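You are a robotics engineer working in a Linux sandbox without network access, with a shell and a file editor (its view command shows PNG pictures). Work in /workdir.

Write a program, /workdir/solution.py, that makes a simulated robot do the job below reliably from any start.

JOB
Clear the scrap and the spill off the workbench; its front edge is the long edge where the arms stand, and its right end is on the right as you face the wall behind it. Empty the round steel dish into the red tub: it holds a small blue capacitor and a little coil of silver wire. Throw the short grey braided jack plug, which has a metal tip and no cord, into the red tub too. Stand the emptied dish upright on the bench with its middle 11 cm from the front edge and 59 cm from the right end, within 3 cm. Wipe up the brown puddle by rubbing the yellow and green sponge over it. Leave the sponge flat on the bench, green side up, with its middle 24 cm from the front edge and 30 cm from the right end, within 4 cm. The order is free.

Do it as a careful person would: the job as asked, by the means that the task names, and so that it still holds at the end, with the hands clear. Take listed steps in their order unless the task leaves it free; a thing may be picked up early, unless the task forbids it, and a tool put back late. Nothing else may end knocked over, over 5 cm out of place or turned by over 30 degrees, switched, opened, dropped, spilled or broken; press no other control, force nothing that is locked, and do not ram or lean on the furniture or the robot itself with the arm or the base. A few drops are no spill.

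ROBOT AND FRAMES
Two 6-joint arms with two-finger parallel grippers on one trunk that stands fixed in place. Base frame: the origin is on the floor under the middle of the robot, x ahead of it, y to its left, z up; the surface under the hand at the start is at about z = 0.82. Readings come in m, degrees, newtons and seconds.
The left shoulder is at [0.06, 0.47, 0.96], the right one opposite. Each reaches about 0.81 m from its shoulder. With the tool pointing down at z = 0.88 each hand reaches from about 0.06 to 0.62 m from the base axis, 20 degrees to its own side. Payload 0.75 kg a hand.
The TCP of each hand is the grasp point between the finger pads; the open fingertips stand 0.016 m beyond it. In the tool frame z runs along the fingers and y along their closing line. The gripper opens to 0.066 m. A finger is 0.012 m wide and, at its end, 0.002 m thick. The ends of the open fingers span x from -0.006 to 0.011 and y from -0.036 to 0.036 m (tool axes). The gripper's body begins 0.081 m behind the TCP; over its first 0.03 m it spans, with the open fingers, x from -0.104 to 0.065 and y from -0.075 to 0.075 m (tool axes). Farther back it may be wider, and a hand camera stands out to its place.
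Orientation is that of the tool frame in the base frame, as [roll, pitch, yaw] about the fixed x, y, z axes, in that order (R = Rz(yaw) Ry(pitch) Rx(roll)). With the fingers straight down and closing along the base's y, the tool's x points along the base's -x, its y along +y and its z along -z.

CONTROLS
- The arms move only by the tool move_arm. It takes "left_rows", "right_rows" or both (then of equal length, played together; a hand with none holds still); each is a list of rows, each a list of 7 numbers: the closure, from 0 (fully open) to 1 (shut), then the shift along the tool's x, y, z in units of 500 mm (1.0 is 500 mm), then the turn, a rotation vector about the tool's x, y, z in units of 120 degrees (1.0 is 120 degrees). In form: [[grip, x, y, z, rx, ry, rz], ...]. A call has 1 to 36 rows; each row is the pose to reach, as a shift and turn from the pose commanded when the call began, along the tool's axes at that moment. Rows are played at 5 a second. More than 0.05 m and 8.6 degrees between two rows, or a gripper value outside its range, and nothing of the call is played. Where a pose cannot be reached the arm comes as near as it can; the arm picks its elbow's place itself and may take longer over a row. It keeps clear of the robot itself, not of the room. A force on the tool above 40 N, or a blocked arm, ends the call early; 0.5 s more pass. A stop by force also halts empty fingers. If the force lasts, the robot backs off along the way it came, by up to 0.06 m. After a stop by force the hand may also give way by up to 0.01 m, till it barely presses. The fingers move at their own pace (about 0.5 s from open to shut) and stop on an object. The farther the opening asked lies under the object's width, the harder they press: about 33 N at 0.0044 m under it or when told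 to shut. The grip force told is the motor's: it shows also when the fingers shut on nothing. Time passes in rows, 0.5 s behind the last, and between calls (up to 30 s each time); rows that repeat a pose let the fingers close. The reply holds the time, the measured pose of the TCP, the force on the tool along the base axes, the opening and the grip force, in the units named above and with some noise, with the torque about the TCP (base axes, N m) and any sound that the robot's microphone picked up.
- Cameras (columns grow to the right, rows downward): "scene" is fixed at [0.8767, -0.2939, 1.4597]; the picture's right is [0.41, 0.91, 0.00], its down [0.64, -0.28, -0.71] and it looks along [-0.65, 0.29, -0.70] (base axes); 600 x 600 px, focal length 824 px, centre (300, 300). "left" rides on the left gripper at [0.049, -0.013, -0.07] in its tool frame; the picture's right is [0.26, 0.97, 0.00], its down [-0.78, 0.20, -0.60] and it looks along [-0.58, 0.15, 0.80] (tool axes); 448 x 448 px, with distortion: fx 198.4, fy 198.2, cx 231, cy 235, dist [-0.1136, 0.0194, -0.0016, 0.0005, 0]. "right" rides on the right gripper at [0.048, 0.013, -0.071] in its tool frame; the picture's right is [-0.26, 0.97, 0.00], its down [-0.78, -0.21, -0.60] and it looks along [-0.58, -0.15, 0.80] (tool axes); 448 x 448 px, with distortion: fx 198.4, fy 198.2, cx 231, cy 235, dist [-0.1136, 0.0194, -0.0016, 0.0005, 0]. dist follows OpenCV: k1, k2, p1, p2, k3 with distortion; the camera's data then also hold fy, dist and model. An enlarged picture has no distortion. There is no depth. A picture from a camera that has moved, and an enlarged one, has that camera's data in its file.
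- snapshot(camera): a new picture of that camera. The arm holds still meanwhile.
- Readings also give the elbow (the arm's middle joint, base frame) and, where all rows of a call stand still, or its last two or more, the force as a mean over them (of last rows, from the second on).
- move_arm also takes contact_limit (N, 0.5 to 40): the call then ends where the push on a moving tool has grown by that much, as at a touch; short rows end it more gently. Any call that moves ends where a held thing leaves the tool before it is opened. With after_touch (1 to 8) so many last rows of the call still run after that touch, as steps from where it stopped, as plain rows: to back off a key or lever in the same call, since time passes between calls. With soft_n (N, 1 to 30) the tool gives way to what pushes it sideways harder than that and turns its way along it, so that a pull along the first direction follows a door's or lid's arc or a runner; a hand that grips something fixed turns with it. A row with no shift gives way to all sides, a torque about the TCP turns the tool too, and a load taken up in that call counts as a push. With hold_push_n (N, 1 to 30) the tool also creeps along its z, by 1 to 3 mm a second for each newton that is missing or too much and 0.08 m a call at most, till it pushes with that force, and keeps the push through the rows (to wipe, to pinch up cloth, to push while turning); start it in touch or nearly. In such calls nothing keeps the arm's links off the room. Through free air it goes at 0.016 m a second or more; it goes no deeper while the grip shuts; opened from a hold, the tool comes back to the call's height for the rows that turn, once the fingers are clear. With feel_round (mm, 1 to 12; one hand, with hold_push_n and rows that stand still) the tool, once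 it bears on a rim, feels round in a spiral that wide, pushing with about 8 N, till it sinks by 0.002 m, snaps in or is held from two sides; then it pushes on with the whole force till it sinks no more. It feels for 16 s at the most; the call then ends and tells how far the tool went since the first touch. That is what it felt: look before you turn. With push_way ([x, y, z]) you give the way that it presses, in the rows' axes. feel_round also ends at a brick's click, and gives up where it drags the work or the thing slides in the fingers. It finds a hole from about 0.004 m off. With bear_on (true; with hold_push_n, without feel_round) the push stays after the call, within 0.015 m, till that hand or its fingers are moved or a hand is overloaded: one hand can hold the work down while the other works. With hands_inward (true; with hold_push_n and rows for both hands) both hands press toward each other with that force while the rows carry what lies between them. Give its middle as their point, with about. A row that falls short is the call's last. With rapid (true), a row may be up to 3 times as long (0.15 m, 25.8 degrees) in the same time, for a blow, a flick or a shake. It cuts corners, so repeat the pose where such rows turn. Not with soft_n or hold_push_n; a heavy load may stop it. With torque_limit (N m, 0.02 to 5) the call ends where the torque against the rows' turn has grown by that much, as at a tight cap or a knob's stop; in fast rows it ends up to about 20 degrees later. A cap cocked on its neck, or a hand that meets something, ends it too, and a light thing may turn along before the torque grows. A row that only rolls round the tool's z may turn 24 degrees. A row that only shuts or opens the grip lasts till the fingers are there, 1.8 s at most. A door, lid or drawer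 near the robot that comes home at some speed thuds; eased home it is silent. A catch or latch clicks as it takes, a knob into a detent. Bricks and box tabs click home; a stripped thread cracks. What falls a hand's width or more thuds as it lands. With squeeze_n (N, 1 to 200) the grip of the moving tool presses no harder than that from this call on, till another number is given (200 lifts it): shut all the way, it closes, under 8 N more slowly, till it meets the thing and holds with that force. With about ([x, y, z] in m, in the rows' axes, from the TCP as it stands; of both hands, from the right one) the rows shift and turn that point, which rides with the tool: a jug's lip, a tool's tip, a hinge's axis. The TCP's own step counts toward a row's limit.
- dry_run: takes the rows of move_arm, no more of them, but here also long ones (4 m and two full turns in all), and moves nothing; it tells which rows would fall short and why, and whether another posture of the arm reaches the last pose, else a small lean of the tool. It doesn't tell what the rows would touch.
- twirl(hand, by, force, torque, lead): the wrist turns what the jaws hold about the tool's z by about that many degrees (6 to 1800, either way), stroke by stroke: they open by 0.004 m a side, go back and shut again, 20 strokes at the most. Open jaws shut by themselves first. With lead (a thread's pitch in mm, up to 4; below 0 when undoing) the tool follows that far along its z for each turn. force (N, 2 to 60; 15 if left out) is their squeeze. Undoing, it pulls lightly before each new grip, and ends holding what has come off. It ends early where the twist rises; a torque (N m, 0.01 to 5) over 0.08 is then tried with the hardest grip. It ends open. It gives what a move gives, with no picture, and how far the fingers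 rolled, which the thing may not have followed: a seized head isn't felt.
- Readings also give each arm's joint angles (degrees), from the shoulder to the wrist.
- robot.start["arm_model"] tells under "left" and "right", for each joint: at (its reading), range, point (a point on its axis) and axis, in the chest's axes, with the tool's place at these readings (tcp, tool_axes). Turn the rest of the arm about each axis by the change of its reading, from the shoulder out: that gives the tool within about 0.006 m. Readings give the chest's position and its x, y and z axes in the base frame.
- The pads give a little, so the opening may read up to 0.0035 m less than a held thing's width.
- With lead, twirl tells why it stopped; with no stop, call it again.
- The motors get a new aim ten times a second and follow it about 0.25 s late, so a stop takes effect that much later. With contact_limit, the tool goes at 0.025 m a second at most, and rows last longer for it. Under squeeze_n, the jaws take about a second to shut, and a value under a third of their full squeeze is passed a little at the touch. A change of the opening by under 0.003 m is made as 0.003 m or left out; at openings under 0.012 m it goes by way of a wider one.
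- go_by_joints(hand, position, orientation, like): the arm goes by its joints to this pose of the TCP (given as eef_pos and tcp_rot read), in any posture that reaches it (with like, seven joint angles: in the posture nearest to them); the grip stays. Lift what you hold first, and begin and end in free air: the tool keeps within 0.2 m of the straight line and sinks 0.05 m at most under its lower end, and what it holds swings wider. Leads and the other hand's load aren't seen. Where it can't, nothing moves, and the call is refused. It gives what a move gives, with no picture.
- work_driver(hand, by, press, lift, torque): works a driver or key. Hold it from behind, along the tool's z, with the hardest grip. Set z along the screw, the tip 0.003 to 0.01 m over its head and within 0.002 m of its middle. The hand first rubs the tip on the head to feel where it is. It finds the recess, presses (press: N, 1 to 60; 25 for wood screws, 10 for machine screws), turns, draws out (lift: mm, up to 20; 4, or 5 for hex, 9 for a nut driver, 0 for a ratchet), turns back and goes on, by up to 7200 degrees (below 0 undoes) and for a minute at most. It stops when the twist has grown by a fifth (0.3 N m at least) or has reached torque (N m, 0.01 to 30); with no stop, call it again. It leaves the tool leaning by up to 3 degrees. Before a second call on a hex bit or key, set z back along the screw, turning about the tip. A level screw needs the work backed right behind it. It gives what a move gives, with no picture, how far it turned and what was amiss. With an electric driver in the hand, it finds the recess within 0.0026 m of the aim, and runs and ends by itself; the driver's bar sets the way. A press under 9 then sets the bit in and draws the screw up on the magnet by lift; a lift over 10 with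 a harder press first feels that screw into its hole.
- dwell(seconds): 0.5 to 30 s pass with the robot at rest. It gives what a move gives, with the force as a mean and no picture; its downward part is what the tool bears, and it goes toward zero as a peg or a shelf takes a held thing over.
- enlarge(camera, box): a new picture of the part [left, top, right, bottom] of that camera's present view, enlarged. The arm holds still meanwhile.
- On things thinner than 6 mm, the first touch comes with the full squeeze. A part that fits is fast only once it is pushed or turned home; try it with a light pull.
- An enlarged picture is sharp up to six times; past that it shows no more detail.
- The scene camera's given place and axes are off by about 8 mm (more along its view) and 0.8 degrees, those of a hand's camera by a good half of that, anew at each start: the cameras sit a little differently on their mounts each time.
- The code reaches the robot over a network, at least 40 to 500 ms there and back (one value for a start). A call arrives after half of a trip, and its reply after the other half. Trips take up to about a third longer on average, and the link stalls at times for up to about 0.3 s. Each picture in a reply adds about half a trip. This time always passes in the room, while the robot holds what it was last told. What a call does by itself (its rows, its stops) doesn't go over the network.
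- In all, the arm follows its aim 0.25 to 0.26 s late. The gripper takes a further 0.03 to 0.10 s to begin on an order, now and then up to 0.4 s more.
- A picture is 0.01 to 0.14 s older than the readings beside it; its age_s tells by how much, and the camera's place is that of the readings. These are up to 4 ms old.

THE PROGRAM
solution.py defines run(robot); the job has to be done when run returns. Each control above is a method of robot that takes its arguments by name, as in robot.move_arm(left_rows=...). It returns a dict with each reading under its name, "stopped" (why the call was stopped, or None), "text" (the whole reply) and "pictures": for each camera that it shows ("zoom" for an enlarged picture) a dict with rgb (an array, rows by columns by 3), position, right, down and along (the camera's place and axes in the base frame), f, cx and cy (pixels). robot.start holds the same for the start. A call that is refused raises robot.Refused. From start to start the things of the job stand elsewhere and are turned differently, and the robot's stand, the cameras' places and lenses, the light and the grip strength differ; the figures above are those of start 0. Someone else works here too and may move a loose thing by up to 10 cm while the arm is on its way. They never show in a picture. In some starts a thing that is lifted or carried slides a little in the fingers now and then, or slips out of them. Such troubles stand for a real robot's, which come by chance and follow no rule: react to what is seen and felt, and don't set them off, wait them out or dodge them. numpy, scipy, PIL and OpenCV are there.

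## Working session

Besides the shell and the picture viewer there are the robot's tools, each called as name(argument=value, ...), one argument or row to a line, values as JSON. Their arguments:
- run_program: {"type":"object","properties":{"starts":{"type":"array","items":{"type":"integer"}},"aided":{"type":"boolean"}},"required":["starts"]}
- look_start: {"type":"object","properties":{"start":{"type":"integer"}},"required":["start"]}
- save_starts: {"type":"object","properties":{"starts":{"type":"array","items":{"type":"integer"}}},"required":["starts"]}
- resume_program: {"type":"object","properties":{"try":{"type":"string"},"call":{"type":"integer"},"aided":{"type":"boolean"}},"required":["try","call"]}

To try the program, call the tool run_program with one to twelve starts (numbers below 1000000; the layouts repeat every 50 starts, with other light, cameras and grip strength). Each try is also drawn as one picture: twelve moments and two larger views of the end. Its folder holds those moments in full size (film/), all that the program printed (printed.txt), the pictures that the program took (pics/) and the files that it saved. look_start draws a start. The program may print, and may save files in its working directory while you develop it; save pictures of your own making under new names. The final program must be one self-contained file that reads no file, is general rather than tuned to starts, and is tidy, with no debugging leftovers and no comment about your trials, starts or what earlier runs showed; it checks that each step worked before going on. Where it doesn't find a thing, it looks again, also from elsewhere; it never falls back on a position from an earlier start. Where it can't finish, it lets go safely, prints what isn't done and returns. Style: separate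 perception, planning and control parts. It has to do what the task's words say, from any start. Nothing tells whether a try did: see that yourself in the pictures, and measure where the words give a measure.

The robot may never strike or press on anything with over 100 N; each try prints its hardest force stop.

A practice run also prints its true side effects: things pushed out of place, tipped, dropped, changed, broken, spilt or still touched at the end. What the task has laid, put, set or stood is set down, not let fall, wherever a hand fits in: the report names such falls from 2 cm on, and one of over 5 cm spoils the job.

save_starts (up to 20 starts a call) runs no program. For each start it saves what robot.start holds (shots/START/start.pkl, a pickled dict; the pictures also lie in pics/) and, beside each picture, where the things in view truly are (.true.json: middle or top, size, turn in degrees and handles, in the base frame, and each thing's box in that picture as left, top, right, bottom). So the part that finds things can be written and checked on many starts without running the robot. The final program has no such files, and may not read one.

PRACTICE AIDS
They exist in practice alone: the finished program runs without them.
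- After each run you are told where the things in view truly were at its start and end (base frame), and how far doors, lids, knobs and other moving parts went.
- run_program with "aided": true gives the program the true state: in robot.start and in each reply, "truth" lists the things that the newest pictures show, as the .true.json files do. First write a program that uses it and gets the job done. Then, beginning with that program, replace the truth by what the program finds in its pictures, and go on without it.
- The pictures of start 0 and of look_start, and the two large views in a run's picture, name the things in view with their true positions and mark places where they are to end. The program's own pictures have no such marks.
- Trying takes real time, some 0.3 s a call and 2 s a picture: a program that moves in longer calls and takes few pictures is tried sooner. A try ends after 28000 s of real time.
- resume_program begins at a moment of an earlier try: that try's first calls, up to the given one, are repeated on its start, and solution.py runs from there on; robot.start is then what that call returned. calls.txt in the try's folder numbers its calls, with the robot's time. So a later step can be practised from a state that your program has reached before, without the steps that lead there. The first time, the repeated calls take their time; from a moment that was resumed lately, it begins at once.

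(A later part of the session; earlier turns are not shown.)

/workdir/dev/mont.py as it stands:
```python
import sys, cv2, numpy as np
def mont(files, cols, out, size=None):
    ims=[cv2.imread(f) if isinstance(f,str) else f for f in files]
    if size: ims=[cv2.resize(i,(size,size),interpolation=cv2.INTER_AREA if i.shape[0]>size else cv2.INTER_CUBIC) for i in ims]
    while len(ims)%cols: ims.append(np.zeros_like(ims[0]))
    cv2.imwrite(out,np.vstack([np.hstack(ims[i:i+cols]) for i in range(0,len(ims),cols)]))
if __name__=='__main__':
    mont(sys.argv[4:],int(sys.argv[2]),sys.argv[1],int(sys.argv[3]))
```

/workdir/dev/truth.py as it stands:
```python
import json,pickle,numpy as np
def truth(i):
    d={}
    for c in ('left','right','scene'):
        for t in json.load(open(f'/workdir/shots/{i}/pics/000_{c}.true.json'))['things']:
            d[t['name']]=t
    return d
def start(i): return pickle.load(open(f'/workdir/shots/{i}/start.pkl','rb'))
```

```bash
cd /workdir; python3 dev/mont.py dev/m1.png 2 800 runs/003_start4/pics/000_scene.png runs/003_start4/pics/000_right.png runs/003_start4/pics/000_left.png shots/4/pics/000_right.png; python3 - <<'E'
import sys; sys.path.insert(0,'dev')
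from truth import *
seen=set()
for i in range(30):
    d=truth(i)
    off=np.array(d['steel dish']['centre'])-[0.48,-0.13,0.834]
    for n,t in d.items():
        if n not in seen or n=='workbench front strip':
            seen.add(n); print(i,np.round(np.array(t['centre'])-off,3),t)
E
```

```text
0 [ 0.497 -0.124  0.83 ] {'name': 'blue capacitor', 'centre': [0.497, -0.124, 0.83], 'size': [0.032, 0.013, 0.012], 'yaw': -90.0, 'tilt': 0, 'foot_top_z': [0.824, 0.836], 'box': [285, 473, 322, 495]}
0 [0.468 0.02  0.847] {'name': 'red battery recycling tub', 'centre': [0.468, 0.02, 0.847], 'size': [0.09, 0.09, 0.055], 'yaw': 34.0, 'tilt': 0, 'foot_top_z': [0.82, 0.875], 'box': [368, 329, 497, 462]}
0 [ 0.465 -0.13   0.827] {'name': 'tinned wire coil', 'centre': [0.465, -0.13, 0.827], 'size': [0.02, 0.014, 0.006], 'yaw': -90.0, 'tilt': 0, 'foot_top_z': [0.824, 0.83], 'box': [274, 449, 295, 467]}
0 [0.398 0.142 0.824] {'name': 'braided jack plug', 'centre': [0.398, 0.142, 0.824], 'size': [0.044, 0.007, 0.007], 'yaw': 158.0, 'tilt': 0, 'foot_top_z': [0.82, 0.827], 'box': [489, 310, 503, 343]}
0 [ 0.48  -0.13   0.834] {'name': 'steel dish', 'centre': [0.48, -0.13, 0.834], 'size': [0.08, 0.078, 0.029], 'yaw': -90.0, 'tilt': 0, 'foot_top_z': [0.82, 0.849], 'box': [245, 421, 336, 508]}
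0 [ 0.46  -0.232  0.836] {'name': 'sponge', 'centre': [0.46, -0.232, 0.836], 'corners': [[0.513, -0.222, 0.823], [0.43, -0.187, 0.823], [0.407, -0.242, 0.823], [0.489, -0.277, 0.837]], 'top_z': 0.852, 'box': [129, 432, 215, 545]}
0 [ 0.368 -0.382  0.823] {'name': 'microfibre cloth', 'centre': [0.368, -0.382, 0.823], 'corners': [[0.461, -0.291, 0.823], [0.275, -0.284, 0.823], [0.269, -0.47, 0.823], [0.455, -0.477, 0.823]], 'top_z': 0.825, 'own_corners': [[0.275, -0.284, 0.823], [0.269, -0.47, 0.823], [0.455, -0.477, 0.823], [0.461, -0.291, 0.823]], 'lies_open': 1.0, 'box': [0, 366, 111, 566]}
0 [ 0.55  -0.439  1.   ] {'name': 'bench cleaner bottle trigger', 'centre': [0.55, -0.439, 1.0], 'handles': [[0.55, -0.433, 0.995]], 'moves': 'turns', 'axis': [-1.0, 0.0, 0.0], 'pivot': [0.55, -0.444, 1.023], 'now': -0.0, 'shut_open': [0.0, 20.0]}
0 [ 0.6   -0.08   0.826] {'name': 'green filter board', 'centre': [0.6, -0.08, 0.826], 'size': [0.07, 0.05, 0.012], 'yaw': -82.0, 'tilt': 0, 'foot_top_z': [0.82, 0.832], 'box': [352, 518, 457, 600]}
0 [ 0.55  -0.47   0.932] {'name': 'bench cleaner bottle', 'centre': [0.55, -0.47, 0.932], 'size': [0.099, 0.052, 0.225], 'yaw': -90.0, 'tilt': 0, 'foot_top_z': [0.82, 1.045]}
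0 [ 0.642 -0.183  0.826] {'name': 'flux pen', 'centre': [0.642, -0.183, 0.826], 'size': [0.011, 0.011, 0.107], 'yaw': 0.0, 'tilt': 90, 'foot_top_z': [0.82, 0.832]}
0 [0.605 0.243 0.829] {'name': 'battery pack', 'centre': [0.605, 0.243, 0.829], 'size': [0.128, 0.066, 0.011], 'yaw': -89.0, 'tilt': 0, 'foot_top_z': [0.824, 0.835]}
0 [ 0.642 -0.231  0.826] {'name': "flux pen's cap", 'centre': [0.642, -0.231, 0.826], 'size': [0.012, 0.012, 0.021], 'yaw': 0.0, 'tilt': 90, 'foot_top_z': [0.82, 0.832]}
0 [0.61  0.234 0.824] {'name': 'back cover', 'centre': [0.61, 0.234, 0.824], 'size': [0.158, 0.085, 0.006], 'yaw': -89.0, 'tilt': 0, 'foot_top_z': [0.821, 0.827]}
0 [ 0.581 -0.37   0.828] {'name': 'flux brush', 'centre': [0.581, -0.37, 0.828], 'size': [0.142, 0.014, 0.017], 'yaw': -10.0, 'tilt': 180, 'foot_top_z': [0.82, 0.837]}Traceback (most recent call last):
  File "<stdin>", line 9, in <module>
KeyError: 'centre'
```

View /workdir/dev/m1.png

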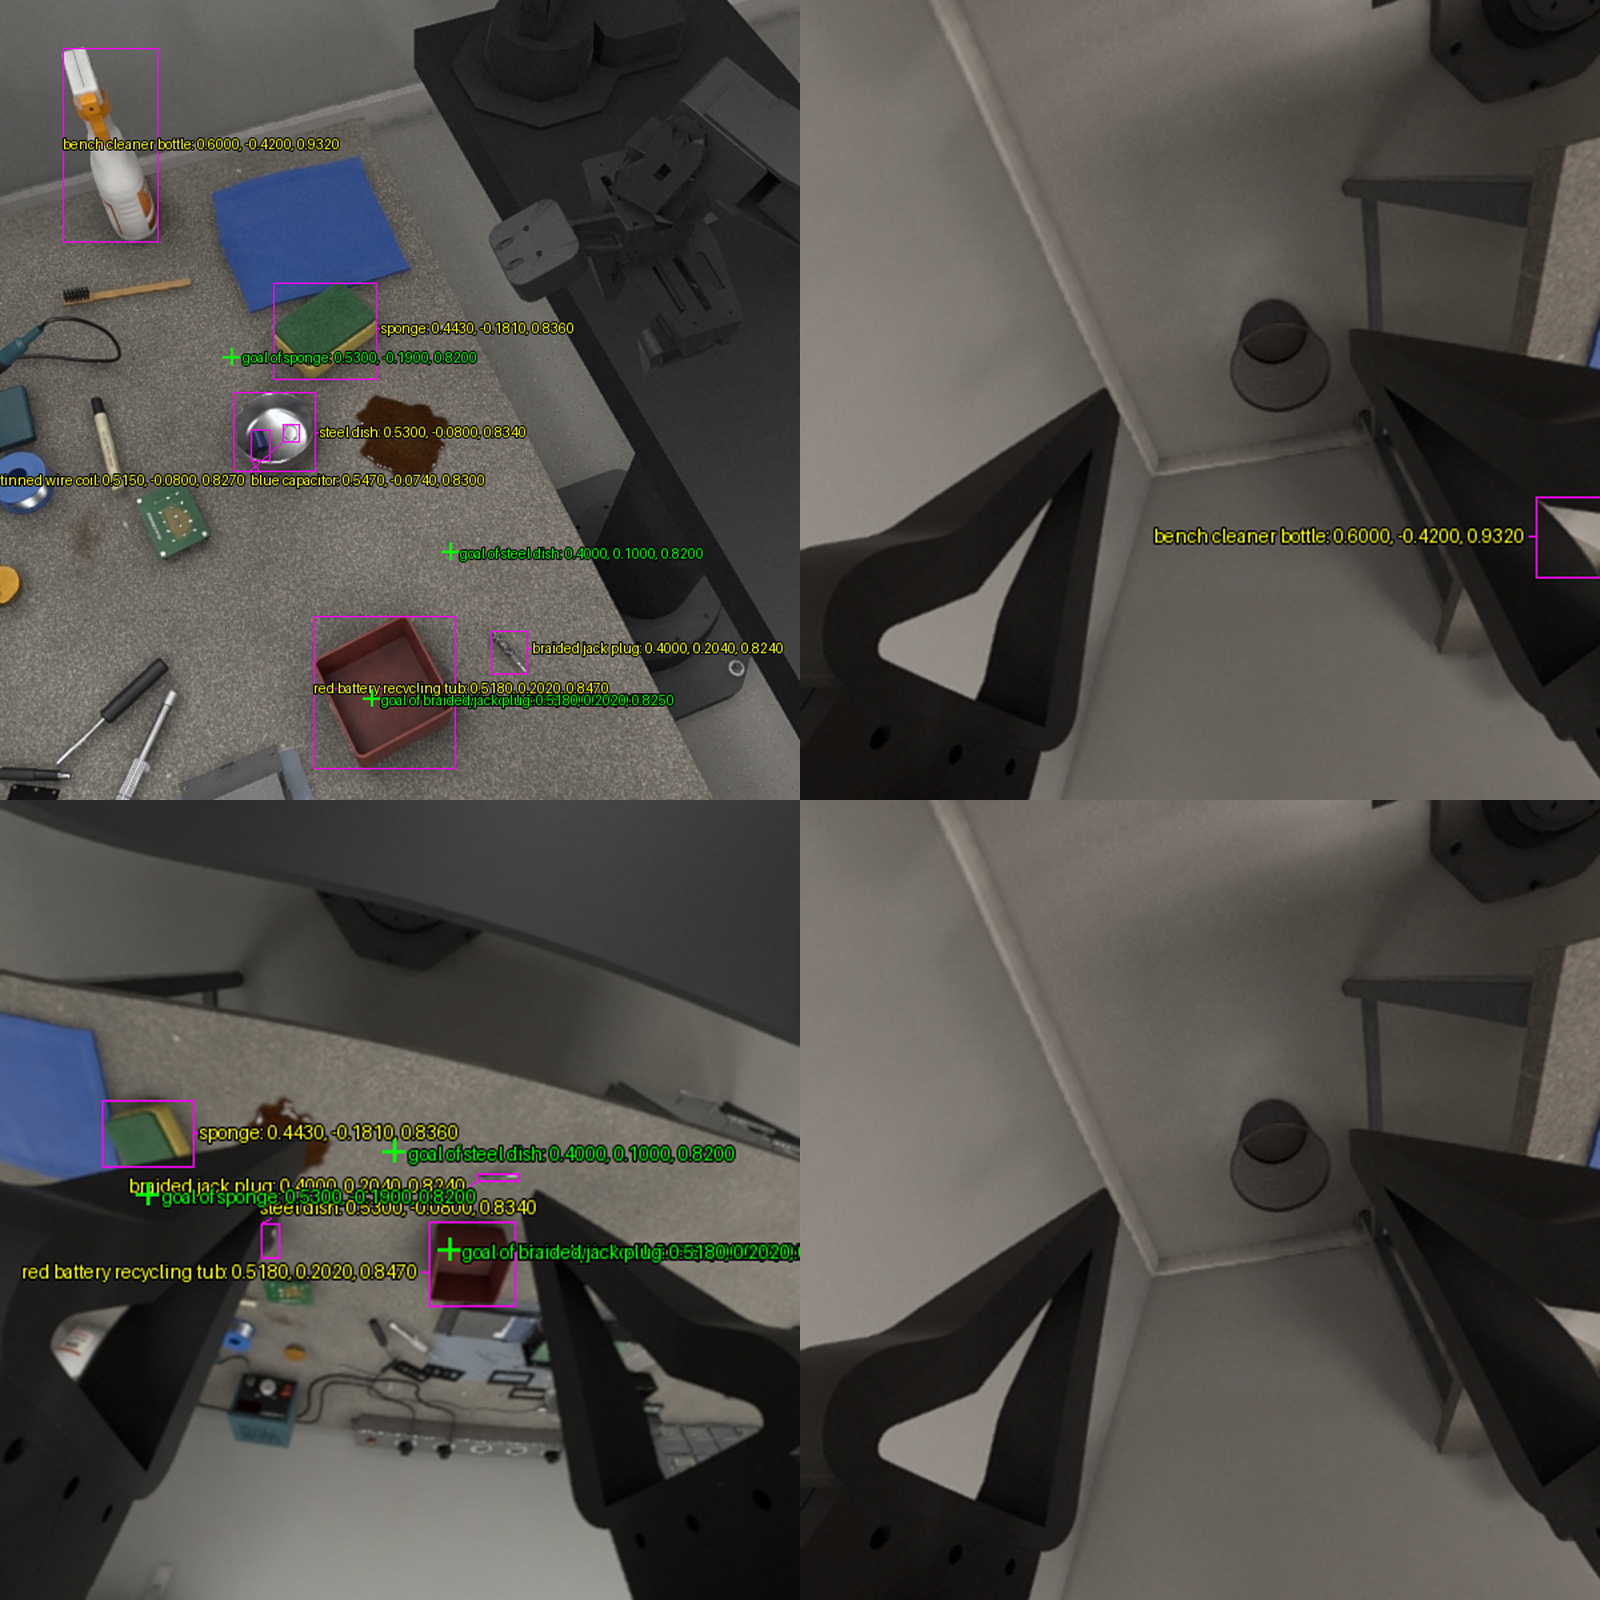

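```bash
cd /workdir; cat > solution.py <<'E'
import numpy as np, pickle, time, cv2
from scipy.spatial.transform import Rotation as Rot

def pose(r,h):
    return np.array(r[h+'_eef_pos']), Rot.from_euler('xyz',r[h+'_tcp_rot'],degrees=True).as_matrix()
def rows(p0,R0,p1,R1,g,step=0.03,ang=7):
    d=R0.T@(p1-p0); w=Rot.from_matrix(R0.T@R1).as_rotvec(degrees=True)
    n=int(max(1,np.ceil(np.linalg.norm(d)/step),np.ceil(np.linalg.norm(w)/ang)))
    return [[g]+list(d*k/n/0.5)+list(w*k/n/120) for k in range(1,n+1)]
def run(robot):
    log=[robot.start]
    r=robot.start
    T={t['name']:t for t in r['truth']} if isinstance(r['truth'],list) else r['truth']
    print(T.keys())
    for n in ('steel dish','sponge','braided jack plug','red battery recycling tub'):
        b=T[n].get('box'); print(T[n])
    for box in ([240,415,340,515],[110,425,235,550],[450,280,550,380],[360,320,510,470],[225,315,335,425]):
        t=time.time(); z=robot.enlarge(camera='scene',box=box); log.append(z); print(z['text'],z.keys(),list(z['pictures']),time.time()-t, {k:(v if k!='rgb' else v.shape) for k,v in z['pictures']['zoom'].items()})
    D=np.diag([-1.,1,-1])
    for h,p1,g in (('right',[0.42,-0.23,0.98],0),('right',[0.46,-0.23,0.90],0),('right',[0.44,-0.13,0.90],0.5),('right',[0.44,-0.13,0.90],1),('left',[0.40,0.14,0.95],0),('left',[0.40,0.14,0.87],0.5)):
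        p0,R0=pose(r,h)
        t=time.time()
        r=robot.move_arm(**{h+'_rows':rows(p0,R0,np.array(p1),D,g)}); log.append(r)
        print(r['text'],r.keys(),list(r['pictures']),time.time()-t)
    r=robot.snapshot(camera='left'); log.append(r); print(r['text'],r.keys())
    r=robot.enlarge(camera='left',box=[150,150,300,300]); log.append(r); print(r['text'],{k:(v if k!='rgb' else v.shape) for k,v in r['pictures']['zoom'].items()})
    r=robot.dry_run(left_rows=[[0,-0.8,0,0,0,0,0]]); print(r)
    pickle.dump(log,open('log.pkl','wb'))
E
```

```text
(no output)
```

run_program(
  starts=[0],
  aided=true,
)

```text
start 0: the program ran to its end; ended at 11 s after 14 calls; force stops 0; side effects: sponge was laid on the spill, not wiped over it; picture: runs/004_start0/film.png
truly, at the start (base frame, m): blue capacitor middle [0.497, -0.124, 0.83], turned -90.0 degrees; red battery recycling tub middle [0.468, 0.02, 0.847], turned 34.0 degrees; tinned wire coil middle [0.465, -0.13, 0.827], turned -90.0 degrees; braided jack plug middle [0.398, 0.142, 0.824], turned 158.0 degrees; steel dish middle [0.48, -0.13, 0.834], turned -90.0 degrees; sponge middle [0.46, -0.232, 0.836]; microfibre cloth middle [0.368, -0.382, 0.823], its own corners [[0.275, -0.284, 0.823], [0.269, -0.47, 0.823], [0.455, -0.477, 0.823], [0.461, -0.291, 0.823]], 100% lying open; bench cleaner bottle trigger middle [0.55, -0.439, 1.0], turned to -0.0 degrees (shut 0.0, open 20.0); green filter board middle [0.6, -0.08, 0.826], turned -82.0 degrees; bench cleaner bottle middle [0.55, -0.47, 0.932], turned -90.0 degrees; flux pen middle [0.642, -0.183, 0.826], turned 0.0 degrees; battery pack middle [0.605, 0.243, 0.829], turned -89.0 degrees; flux pen's cap middle [0.642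, -0.231, 0.826], turned 0.0 degrees; back cover middle [0.61, 0.234, 0.824], turned -89.0 degrees; flux brush middle [0.581, -0.37, 0.828], turned -10.0 degrees
truly, at the end (base frame, m): blue capacitor middle [0.497, -0.124, 0.83], turned -90.0 degrees; red battery recycling tub middle [0.468, 0.02, 0.847], turned 34.0 degrees; tinned wire coil middle [0.465, -0.13, 0.827], turned -90.0 degrees; braided jack plug middle [0.398, 0.142, 0.824], turned 158.0 degrees; steel dish middle [0.48, -0.13, 0.834], turned -90.0 degrees; sponge middle [0.46, -0.232, 0.836]; green filter board middle [0.6, -0.08, 0.826], turned -82.0 degrees; battery pack middle [0.605, 0.243, 0.829], turned -89.0 degrees; back cover middle [0.61, 0.234, 0.824], turned -89.0 degrees; microfibre cloth middle [0.368, -0.382, 0.823], its own corners [[0.275, -0.284, 0.823], [0.269, -0.47, 0.823], [0.455, -0.477, 0.823], [0.461, -0.291, 0.823]], 100% lying open; precision screwdriver middle [0.685, 0.134, 0.825], turned -131.0 degrees; small hex driver middle [0.693, 0.078, 0.826], turned -154.0 degrees; silver hex key middle [0.703, 0.293, 0.822], turned 71.0 degrees; open radio middle [0.61, 0.406, 0.845], turned -90.0 degrees; soldering iron's cord middle [0.742, -0.267, 0.845]; silicone work mat middle [0.668, 0.342, 0.822], turned -87.0 degrees
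truly, parts that move: bench cleaner bottle trigger turns from 0 (shut) to 20 (open) degrees: -0 at the start, -0 to -0 on the way, -0 at the end
], 'size': [0.032, 0.013, 0.012], 'yaw': -90.0, 'tilt': 0, 'foot_top_z': [0.824, 0.836]}, {'name': 'red battery recycling tub', 'centre': [0.468, 0.02, 0.847], 'size': [0.09, 0.09, 0.055], 'yaw': 34.0, 'tilt': 0, 'foot_top_z': [0.82, 0.875]}, {'name': 'tinned wire coil', 'centre': [0.465, -0.13, 0.827], 'size': [0.02, 0.014, 0.006], 'yaw': -90.0, 'tilt': 0, 'foot_top_z': [0.824, 0.83]}, {'name': 'braided jack plug', 'centre': [0.398, 0.142, 0.824], 'size': [0.044, 0.007, 0.007], 'yaw': 158.0, 'tilt': 0, 'foot_top_z': [0.82, 0.827]}, {'name': 'steel dish', 'centre': [0.48, -0.13, 0.834], 'size': [0.08, 0.078, 0.029], 'yaw': -90.0, 'tilt': 0, 'foot_top_z': [0.82, 0.849]}, {'name': 'sponge', 'centre': [0.46, -0.232, 0.836], 'corners': [[0.513, -0.222, 0.823], [0.43, -0.187, 0.823], [0.407, -0.242, 0.823], [0.489, -0.277, 0.837]], 'top_z': 0.852}, {'name': 'green filter board', 'centre': [0.6, -0.08, 0.826], 'size': [0.07, 0.05, 0.012], 'yaw': -82.0, 'tilt': 0, 'foot_top_z': [0.82, 0.832]}, {'name': 'flux pen', 'centre': [0.642, -0.183, 0.826], 'size': [0.011, 0.011, 0.107], 'yaw': 0.0, 'tilt': 90, 'foot_top_z': [0.82, 0.832]}, {'name': 'battery pack', 'centre': [0.605, 0.243, 0.829], 'size': [0.128, 0.066, 0.011], 'yaw': -89.0, 'tilt': 0, 'foot_top_z': [0.824, 0.835]}, {'name': 'back cover', 'centre': [0.61, 0.234, 0.824], 'size': [0.158, 0.085, 0.006], 'yaw': -89.0, 'tilt': 0, 'foot_top_z': [0.821, 0.827]}, {'name': "flux pen's cap", 'centre': [0.642, -0.231, 0.826], 'size': [0.012, 0.012, 0.021], 'yaw': 0.0, 'tilt': 90, 'foot_top_z': [0.82, 0.832]}, {'name': 'microfibre cloth', 'centre': [0.368, -0.382, 0.823], 'corners': [[0.461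, -0.291, 0.823], [0.275, -0.284, 0.823], [0.269, -0.47, 0.823], [0.455, -0.477, 0.823]], 'top_z': 0.825, 'own_corners': [[0.275, -0.284, 0.823], [0.269, -0.47, 0.823], [0.455, -0.477, 0.823], [0.461, -0.291, 0.823]], 'lies_open': 1.0}, {'name': 'precision screwdriver', 'centre': [0.685, 0.134, 0.825], 'size': [0.14, 0.011, 0.011], 'yaw': -131.0, 'tilt': 0, 'foot_top_z': [0.82, 0.831]}, {'name': 'small hex driver', 'centre': [0.693, 0.078, 0.826], 'size': [0.117, 0.015, 0.013], 'yaw': -154.0, 'tilt': 0, 'foot_top_z': [0.82, 0.833]}, {'name': 'solder reel', 'centre': [0.728, -0.167, 0.834], 'size': [0.054, 0.051, 0.028], 'yaw': -90.0, 'tilt': 0, 'foot_top_z': [0.82, 0.848]}, {'name': 'soldering iron', 'centre': [0.736, -0.25, 0.9], 'size': [0.187, 0.019, 0.018], 'yaw': 0.0, 'tilt': 32, 'foot_top_z': [0.843, 0.958]}], 'pictures': {}}
```

```bash
cd /workdir; ls runs/004_start0 runs/004_start0/pics; cat runs/004_start0/calls.txt | cut -c1-200; cut -c1-420 runs/004_start0/printed.txt | grep -v -e elbow -e chest -e ft_torque| sed -n '6,8p;78,140p'
```

```text
runs/004_start0:
calls.txt
film
film.png
log.pkl
pics
printed.txt
solution.py

runs/004_start0/pics:
000_left.json
000_left.png
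000_right.json
000_right.png
000_scene.json
000_scene.png
001_zoom.json
001_zoom.png
002_zoom.json
002_zoom.png
003_zoom.json
003_zoom.png
004_zoom.json
004_zoom.png
005_zoom.json
005_zoom.png
013_left.json
013_left.png
014_zoom.json
014_zoom.png
1 0.2 s enlarge
2 0.5 s enlarge
3 0.8 s enlarge
4 1.1 s enlarge
5 1.3 s enlarge
6 3.3 s move_arm
7 4.7 s move_arm
8 6.2 s move_arm
9 7.0 s move_arm
10 8.9 s move_arm
11 10.2 s move_arm
12 10.3 s snapshot
13 10.5 s enlarge
14 10.8 s dry_run
6.00 times; it has an f, cx and cy of its own dict_keys(['stopped', 'text', '6.00 times; it has an f, cx and cy of its own', 'truth', 'pictures']) ['zoom'] 0.9752564430236816 {'position': array([ 0.8767, -0.2939,  1.4597]), 'right': array([0.4057, 0.914 , 0.    ]), 'down': array([ 0.6399, -0.284 , -0.714 ]), 'along': array([-0.6526,  0.2896, -0.7001]), 'f': 4945.5, 'cx': 360.0, 'cy': -690.0, 'age_s': 0.025, 'rgb': (6
4.80 times; it has an f, cx and cy of its own dict_keys(['stopped', 'text', '4.80 times; it has an f, cx and cy of its own', 'truth', 'pictures']) ['zoom'] 0.8027524948120117 {'position': array([ 0.8767, -0.2939,  1.4597]), 'right': array([0.4057, 0.914 , 0.    ]), 'down': array([ 0.6399, -0.284 , -0.714 ]), 'along': array([-0.6526,  0.2896, -0.7001]), 'f': 3956.4, 'cx': 912.0, 'cy': -600.0, 'age_s': 0.051, 'rgb': (6
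6.00 times; it has an f, cx and cy of its own dict_keys(['stopped', 'text', '6.00 times; it has an f, cx and cy of its own', 'truth', 'pictures']) ['zoom'] 0.6387219429016113 {'position': array([ 0.8767, -0.2939,  1.4597]), 'right': array([0.4057, 0.914 , 0.    ]), 'down': array([ 0.6399, -0.284 , -0.714 ]), 'along': array([-0.6526,  0.2896, -0.7001]), 'f': 4945.5, 'cx': -900.0, 'cy': 120.0, 'age_s': 0.051, 'rgb': (6
right_gripper_force: 25.8
right_joint angles: [41.8, 34.6, 0.0, 69.3, 0.0, 76.1, 41.4]
left joints allow a turn about the tool's z of: [220.0, -130.0]
time_s: 10.2
left_eef_pos: [0.4009, 0.141, 0.8675]
left_tcp_rot: [-179.7, 0.0, 179.9]
left_force: [2.6, -3.4, 6.1]
left_width: 0.0329
left_gripper_force: 0.1
left_joint angles: [43.9, 29.6, 0.0, 84.9, 0.3, 65.3, 43.6]
right_eef_pos: [0.4409, -0.1297, 0.9013]
right_tcp_rot: [180.0, 0.0, -179.7]
right_force: [-11.1, -11.9, 0.2]
right_width: 0.0
right_gripper_force: 26.5
right_joint angles: [41.8, 34.6, 0.0, 69.3, 0.0, 76.1, 41.4]
left joints allow a turn about the tool's z of: [210.0, -130.0]
taken dict_keys(['stopped', 'text', 'taken', 'truth', 'pictures'])
2.88 times; it has an f, cx and cy of its own {'position': array([0.352 , 0.1291, 0.9378]), 'right': array([-0.2542,  0.9672, -0.0058]), 'down': array([0.776 , 0.2075, 0.5956]), 'along': array([ 0.5772,  0.1468, -0.8033]), 'f': 570.6, 'cx': 242.7, 'cy': 254.1, 'age_s': 0.028, 'rgb': (448, 448, 3)}
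{'stopped': None, 'text': 'left hand would fall short: row 1 (row 1: joint 2 at its end (1 is at the shoulder); short by 0.246 m and 0.0 degrees; no clear posture reaches the last pose from here)', 'left hand would fall short': 'row 1 (row 1: joint 2 at its end (1 is at the shoulder); short by 0.246 m and 0.0 degrees; no clear posture reaches the last pose from here)', 'truth': [{'name': 'blue capacitor', 'centre': [
```

```bash
cd /workdir; P=runs/004_start0/pics; python3 dev/mont.py dev/m1.png 4 450 $P/001_zoom.png $P/002_zoom.png $P/003_zoom.png $P/004_zoom.png $P/005_zoom.png $P/013_left.png $P/014_zoom.png shots/0/pics/000_right.png; python3 - <<'E'
import pickle
L=pickle.load(open('runs/004_start0/log.pkl','rb'))
for r in L[6:12]:
    print(r['time_s'],r['stopped'],[ (r[h+'_eef_pos'],r[h+'_tcp_rot'],r[h+'_force'],r[h+'_width']) for h in ('left','right')], [k for k in r if not k.startswith(('left_','right_'))])
E
```

```text
3.3 None [([0.2826, 0.0658, 1.0602], [179.3, -0.4, 179.9], [1.1, -1.9, 2.4], 0.0659), ([0.4166, -0.2294, 0.9818], [-179.8, -0.4, 179.8], [-13.8, -9.2, -3.5], 0.0659)] ['stopped', 'text', 'time_s', "right joints allow a turn about the tool's z of", 'chest position', 'chest axes', 'truth', 'pictures']
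4.7 None [([0.2826, 0.0658, 1.0602], [179.4, -0.4, 179.9], [0.5, -1.1, 1.2], 0.0659), ([0.4615, -0.2287, 0.9005], [179.8, 0.1, 179.9], [-9.7, -4.9, 1.7], 0.0659)] ['stopped', 'text', 'time_s', "right joints allow a turn about the tool's z of", 'chest position', 'chest axes', 'truth', 'pictures']
6.2 None [([0.2826, 0.0659, 1.0602], [179.4, -0.4, 179.9], [-0.5, -0.6, -0.4], 0.0659), ([0.4418, -0.1323, 0.902], [179.8, 0.4, -179.8], [-16.6, -15.2, -3.3], 0.0329)] ['stopped', 'text', 'time_s', "right joints allow a turn about the tool's z of", 'chest position', 'chest axes', 'truth', 'pictures']
7.0 None [([0.2827, 0.0659, 1.0602], [179.4, -0.4, 180.0], [-0.4, -1.1, 0.3], 0.0659), ([0.4407, -0.1302, 0.9011], [180.0, 0.0, -179.7], [-13.5, -12.8, -1.9], 0.0)] ['stopped', 'text', 'time_s', "right joints allow a turn about the tool's z of", 'chest position', 'chest axes', 'truth', 'pictures']
8.9 None [([0.3968, 0.1368, 0.9595], [-179.3, 0.6, 179.9], [2.7, -3.3, 6.5], 0.0659), ([0.4409, -0.1299, 0.9012], [180.0, 0.0, -179.7], [-12.3, -11.4, -1.1], 0.0)] ['stopped', 'text', 'time_s', "left joints allow a turn about the tool's z of", 'chest position', 'chest axes', 'truth', 'pictures']
10.2 None [([0.4009, 0.141, 0.8675], [-179.7, 0.0, 179.9], [2.6, -3.4, 6.1], 0.0329), ([0.4409, -0.1297, 0.9013], [180.0, 0.0, -179.7], [-11.1, -11.9, 0.2], 0.0)] ['stopped', 'text', 'time_s', "left joints allow a turn about the tool's z of", 'chest position', 'chest axes', 'truth', 'pictures']
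```

View /workdir/dev/m1.png

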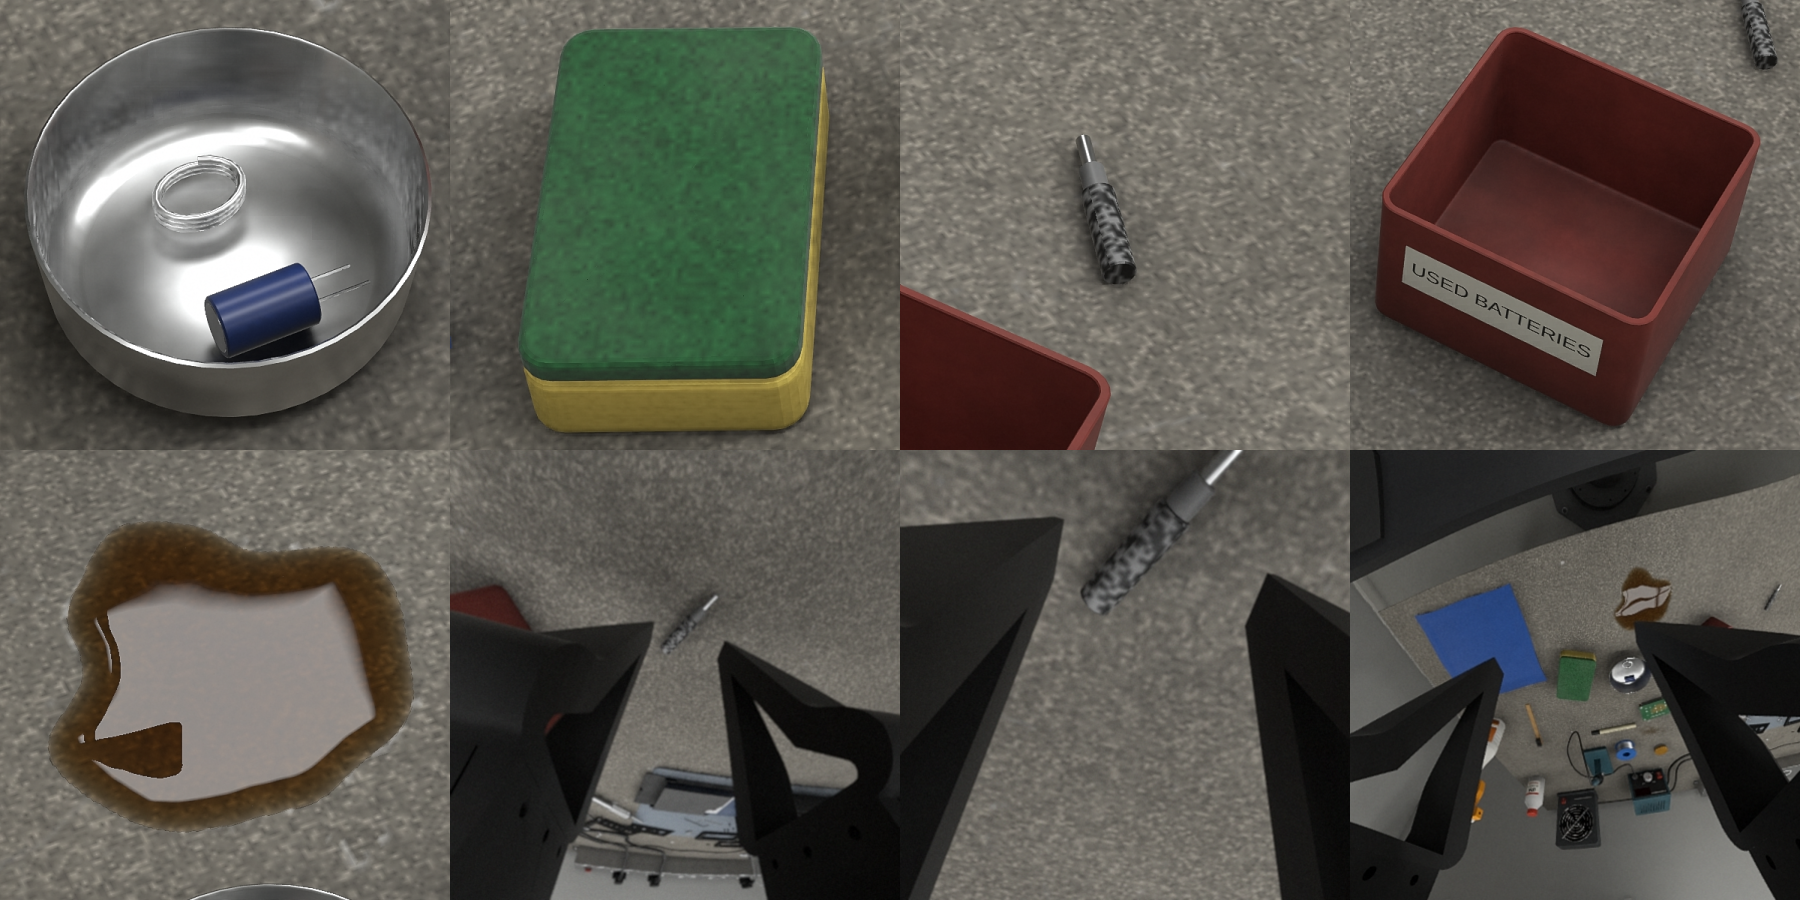

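View /workdir/runs/004_start0/film.png

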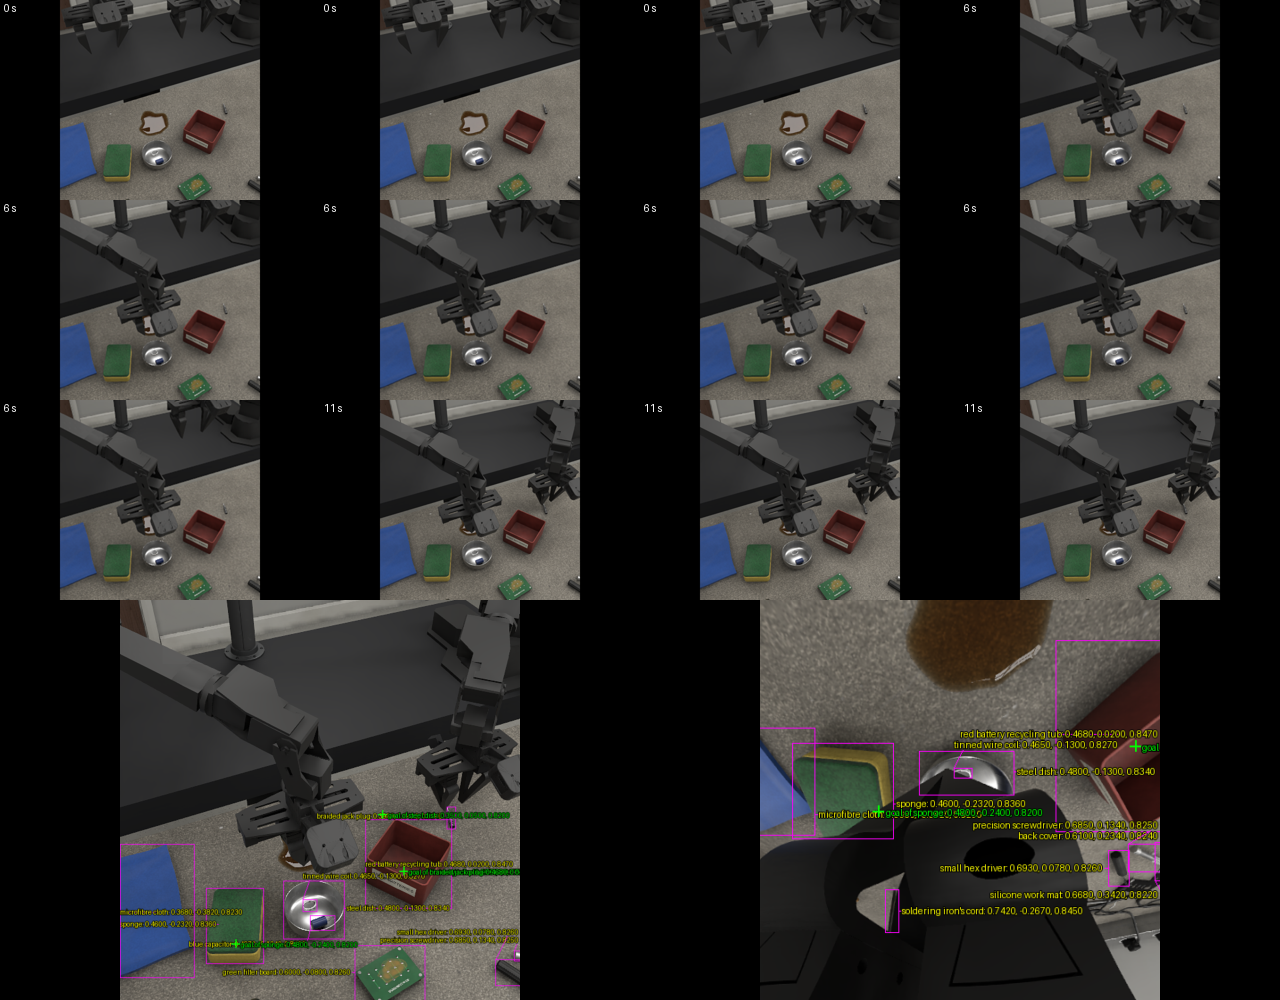

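```bash
cd /workdir
cat > dev/cam.py <<'E'
import numpy as np, cv2
from scipy.spatial.transform import Rotation as Rot
class Cam:
    def __init__(s,p):
        s.rgb=p['rgb']; s.t=np.array(p['position'],float)
        s.R=Rot.from_matrix(np.array([p['right'],p['down'],p['along']],float).T).as_matrix()
        s.K=np.array([[p['f'],0,p['cx']-.5],[0,p.get('fy',p['f']),p['cy']-.5],[0,0,1.]])
        s.dist=np.array(p.get('dist',np.zeros(5)),float)
    def project(s,P):
        q=(np.asarray(P)-s.t)@s.R; z=np.maximum(q[...,2],1e-4); x=q[...,0]/z; y=q[...,1]/z
        k1,k2,p1,p2,k3=s.dist; r=x*x+y*y; g=1+r*(k1+r*(k2+r*k3))
        u=x*g+2*p1*x*y+p2*(r+2*x*x); v=y*g+p1*(r+2*y*y)+2*p2*x*y
        return np.stack([u*s.K[0,0]+s.K[0,2],v*s.K[1,1]+s.K[1,2]],-1)
    def ortho(s,x0,x1,y0,y1,z,res):
        X,Y=np.meshgrid(np.arange(x0,x1,res),np.arange(y0,y1,res),indexing='ij')
        uv=np.clip(s.project(np.stack([X,Y,np.full_like(X,z)],-1)),-1e4,1e4).astype(np.float32)
        return cv2.remap(s.rgb,uv[...,0],uv[...,1],cv2.INTER_LINEAR)
E
python3 - <<'E'
import sys; sys.path.insert(0,'dev')
from cam import *; import pickle
L=pickle.load(open('runs/004_start0/log.pkl','rb'))
cs=[Cam(L[0]['pictures']['scene']),Cam(L[3]['pictures']['zoom']),Cam(L[12]['pictures']['left']),Cam(L[0]['pictures']['right'])]
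ims=[c.ortho(0.29,0.49,0.04,0.24,0.82,0.0005) for c in cs]
def bp(im,a,b):
    g=np.log(cv2.cvtColor(im,cv2.COLOR_RGB2GRAY).astype(np.float32)+10); return cv2.GaussianBlur(g,(0,0),a)-cv2.GaussianBlur(g,(0,0),b)
b=[cv2.cvtColor(np.clip(128+bp(i,2,8)*2000,0,255).astype(np.uint8),cv2.COLOR_GRAY2RGB) for i in ims]
cv2.imwrite('dev/m1.png',np.vstack([np.hstack(ims),np.hstack(b)])[...,::-1])
for a,bb in((1,4),(2,8),(3,12)):
  B=[bp(i,a,bb) for i in ims]
  for k in (1,2,3):
    for (r,c) in ((140,120),(250,150),(160,260)):
        m=cv2.matchTemplate(B[0][r-70:r+70,c-70:c+70],B[k][r-25:r+25,c-25:c+25],cv2.TM_CCOEFF_NORMED)
        _,mx,_,loc=cv2.minMaxLoc(m); print(a,k,(r,c),round(mx,2),np.array(loc)-45,round(m.std(),2),end=' | ')
    print()
E
```

```text
1 1 (140, 120) 0.22 [ 18 -28] 0.06 | 1 1 (250, 150) 0.92 [0 0] 0.07 | 1 1 (160, 260) 0.91 [0 0] 0.08 | 
1 2 (140, 120) 0.7 [-1 35] 0.08 | 1 2 (250, 150) 0.32 [ 45 -24] 0.08 | 1 2 (160, 260) 0.68 [-1 25] 0.08 | 
1 3 (140, 120) 0.56 [42 29] 0.08 | 1 3 (250, 150) 0.42 [45 32] 0.08 | 1 3 (160, 260) 0.15 [-3 15] 0.05 | 
2 1 (140, 120) 0.26 [ 19 -27] 0.1 | 2 1 (250, 150) 0.98 [0 0] 0.23 | 2 1 (160, 260) 0.96 [0 0] 0.12 | 
2 2 (140, 120) 0.81 [-1 35] 0.1 | 2 2 (250, 150) 0.43 [ 42 -14] 0.18 | 2 2 (160, 260) 0.8 [-2 25] 0.11 | 
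2 3 (140, 120) 0.74 [42 29] 0.12 | 2 3 (250, 150) 0.78 [44 32] 0.13 | 2 3 (160, 260) 0.22 [34 43] 0.09 | 
3 1 (140, 120) 0.39 [-32 -24] 0.15 | 3 1 (250, 150) 0.98 [0 0] 0.36 | 3 1 (160, 260) 0.96 [0 0] 0.17 | 
3 2 (140, 120) 0.7 [ 0 35] 0.14 | 3 2 (250, 150) 0.62 [  9 -12] 0.26 | 3 2 (160, 260) 0.78 [-1 25] 0.15 | 
3 3 (140, 120) 0.87 [42 29] 0.16 | 3 3 (250, 150) 0.91 [43 32] 0.18 | 3 3 (160, 260) 0.35 [-12  45] 0.14 | 
```

View /workdir/dev/m1.png

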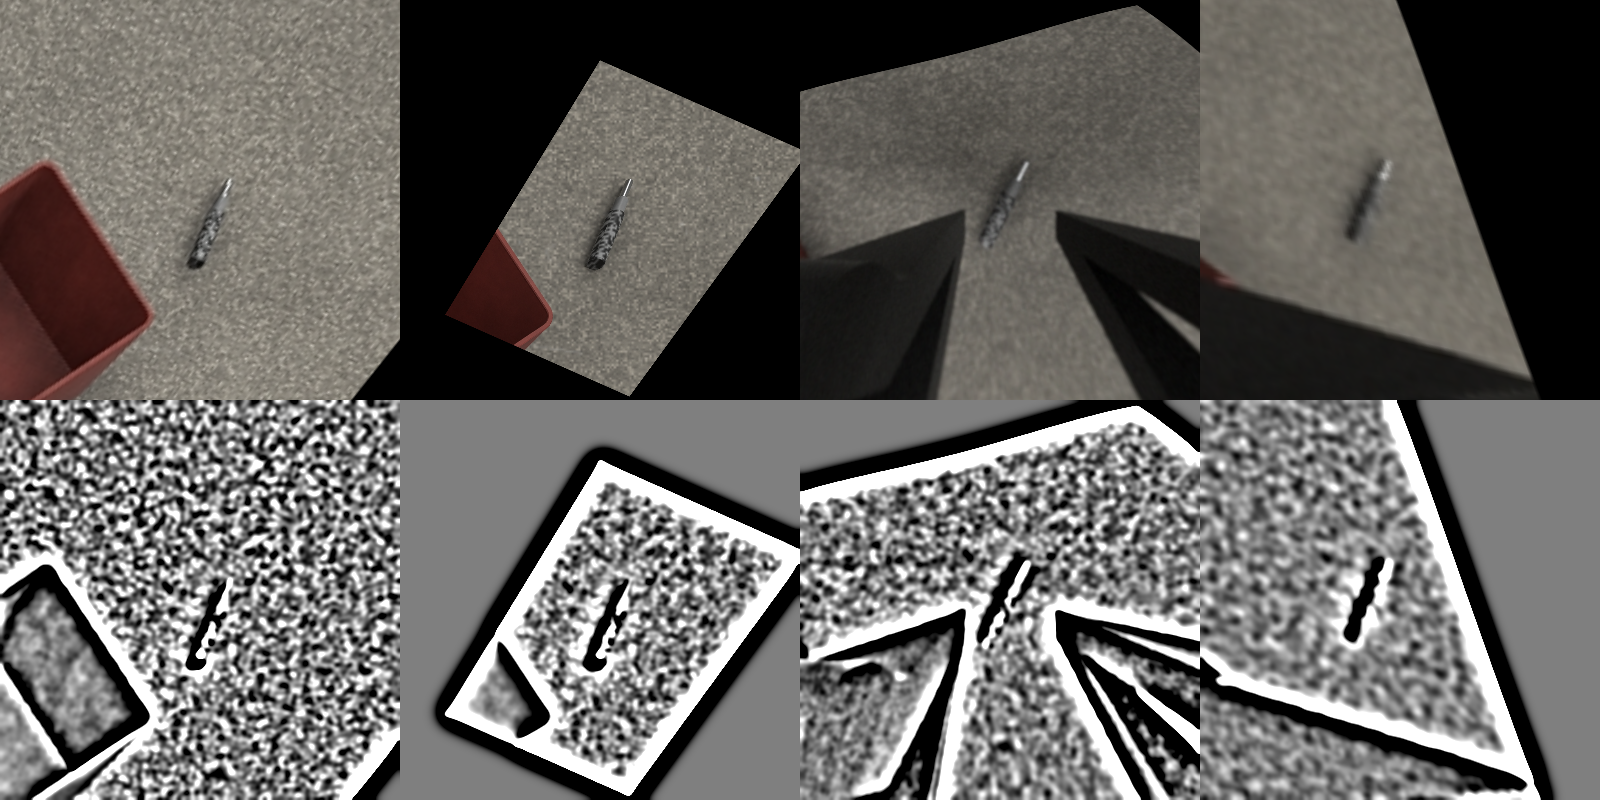

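```bash
cd /workdir; cat > dev/base0.py <<'E'
import numpy as np, pickle, time, cv2
from scipy.spatial.transform import Rotation as Rot
DOWN=np.diag([-1.,1,-1])
def rz(a): return Rot.from_euler('z',a,degrees=True).as_matrix()
def ry(a): return Rot.from_euler('y',a,degrees=True).as_matrix()
def rx(a): return Rot.from_euler('x',a,degrees=True).as_matrix()
class A:
    def __init__(s,robot):
        s.robot=robot; s.r=robot.start; s.g={'left':0,'right':0}; s.log=[('start',None,robot.start)]
    def pose(s,h):
        return np.array(s.r[h+'_eef_pos']), Rot.from_euler('xyz',s.r[h+'_tcp_rot'],degrees=True).as_matrix()
    def go(s,h,p1=None,R1=None,g=None,step=0.03,ang=7,hold=2,**kw):
        p0,R0=s.pose(h)
        if p1 is None: p1=p0
        if R1 is None: R1=R0
        if g is not None: s.g[h]=g
        d=R0.T@(np.array(p1)-p0); w=Rot.from_matrix(R0.T@R1).as_rotvec(degrees=True)
        n=int(max(1,np.ceil(np.linalg.norm(d)/step),np.ceil(np.linalg.norm(w)/ang)))
        rows=[[s.g[h]]+list(d*k/n/0.5)+list(w*k/n/120) for k in range(1,n+1)]
        rows=(rows+[rows[-1]]*hold)[:36]
        s.r=s.robot.move_arm(**{h+'_rows':rows},**kw)
        p,R=s.pose(h)
        print(h,s.r['time_s'],'to',np.round(p1,4),'err mm',np.round((p-p1)*1000,1),'deg',np.round(Rot.from_matrix(R@R1.T).as_rotvec(degrees=True),1),'F',s.r[h+'_force'],'w',s.r[h+'_width'],s.r[h+'_gripper_force'],s.r['stopped'])
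        return s.r
    def snap(s,c,tag=''):
        r=s.robot.snapshot(camera=c); s.log.append((tag,s.r,r)); return r
    def zoom(s,c,box,tag=''):
        r=s.robot.enlarge(camera=c,box=box); s.log.append((tag+' zoom '+c,s.r,r)); return r
    def save(s): pickle.dump(s.log,open('log.pkl','wb'))
E
cat > dev/exp1.py <<'E'
def run(robot):
    a=A(robot)
    T={t['name']:t for t in robot.start['truth']}
    off=np.array(T['steel dish']['centre'])-[0.48,-0.13,0.834]; off[2]=0
    P=lambda *p: np.array(p)+off
    for h in('left','right'):
        a.zoom(h,[110,130,350,370],'open')
    h='left'
    a.go(h,P(0.35,0.20,1.0),DOWN); a.snap(h,'high')
    for yaw,tilt in ((0,0),(-40,0),(-90,0),(40,0),(90,0),(-40,0),(-40,20),(-40,40),(-40,0)):
        a.go(h,P(0.34,0.10,0.92),rz(yaw)@ry(-tilt)@DOWN); a.snap(h,'pose %d %d'%(yaw,tilt))
    a.go(h,P(0.33,0.05,0.85),rz(-40)@DOWN,g=0.5); a.snap(h,'half'); a.zoom(h,[150,130,310,290],'half')
    a.go(h,g=0.9); a.snap(h,'narrow'); a.zoom(h,[150,130,310,290],'narrow')
    a.go(h,P(0.33,0.05,0.815),step=0.003,contact_limit=6,hold=0); a.snap(h,'touch')
    a.go(h,a.pose(h)[0]+[0,0,0.02]); a.snap(h,'up')
    a.go(h,P(0.33,0.05,0.815),step=0.002,contact_limit=3,hold=0); a.snap(h,'touch3')
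    a.go(h,P(0.33,0.05,0.95),g=0)
    a.go(h,[0.30,0.45,1.05],DOWN); 
    h='right'
    a.go(h,[0.30,a.pose(h)[0][1],1.08],DOWN)
    a.go(h,[0.32,-0.45,1.08],DOWN); a.snap(h,'end'); a.snap('scene','clear')
    a.go(h,P(0.36,-0.30,1.0),DOWN); a.snap(h,'end2')
    for yaw,tilt in ((0,0),(40,0),(90,0),(-40,0),(40,0),(40,20),(40,40),(40,0)):
        a.go(h,P(0.44,-0.15,0.93),rz(yaw)@ry(-tilt)@DOWN); a.snap(h,'pose %d %d'%(yaw,tilt))
    a.go(h,P(0.33,0.0,0.93),rz(55)@ry(-15)@DOWN,g=0.5);
    a.go(h,P(0.33,0.0,0.85)); a.snap(h,'half'); a.zoom(h,[150,130,310,290],'half')
    a.go(h,g=0.9); a.snap(h,'narrow'); a.zoom(h,[150,130,310,290],'narrow')
    a.go(h,P(0.33,0.0,0.815),step=0.003,contact_limit=6,hold=0); a.snap(h,'touch')
    a.go(h,P(0.33,0.0,0.95),g=0)
    a.save()
E
cat dev/base0.py dev/exp1.py > solution.py
```

```text
(no output)
```

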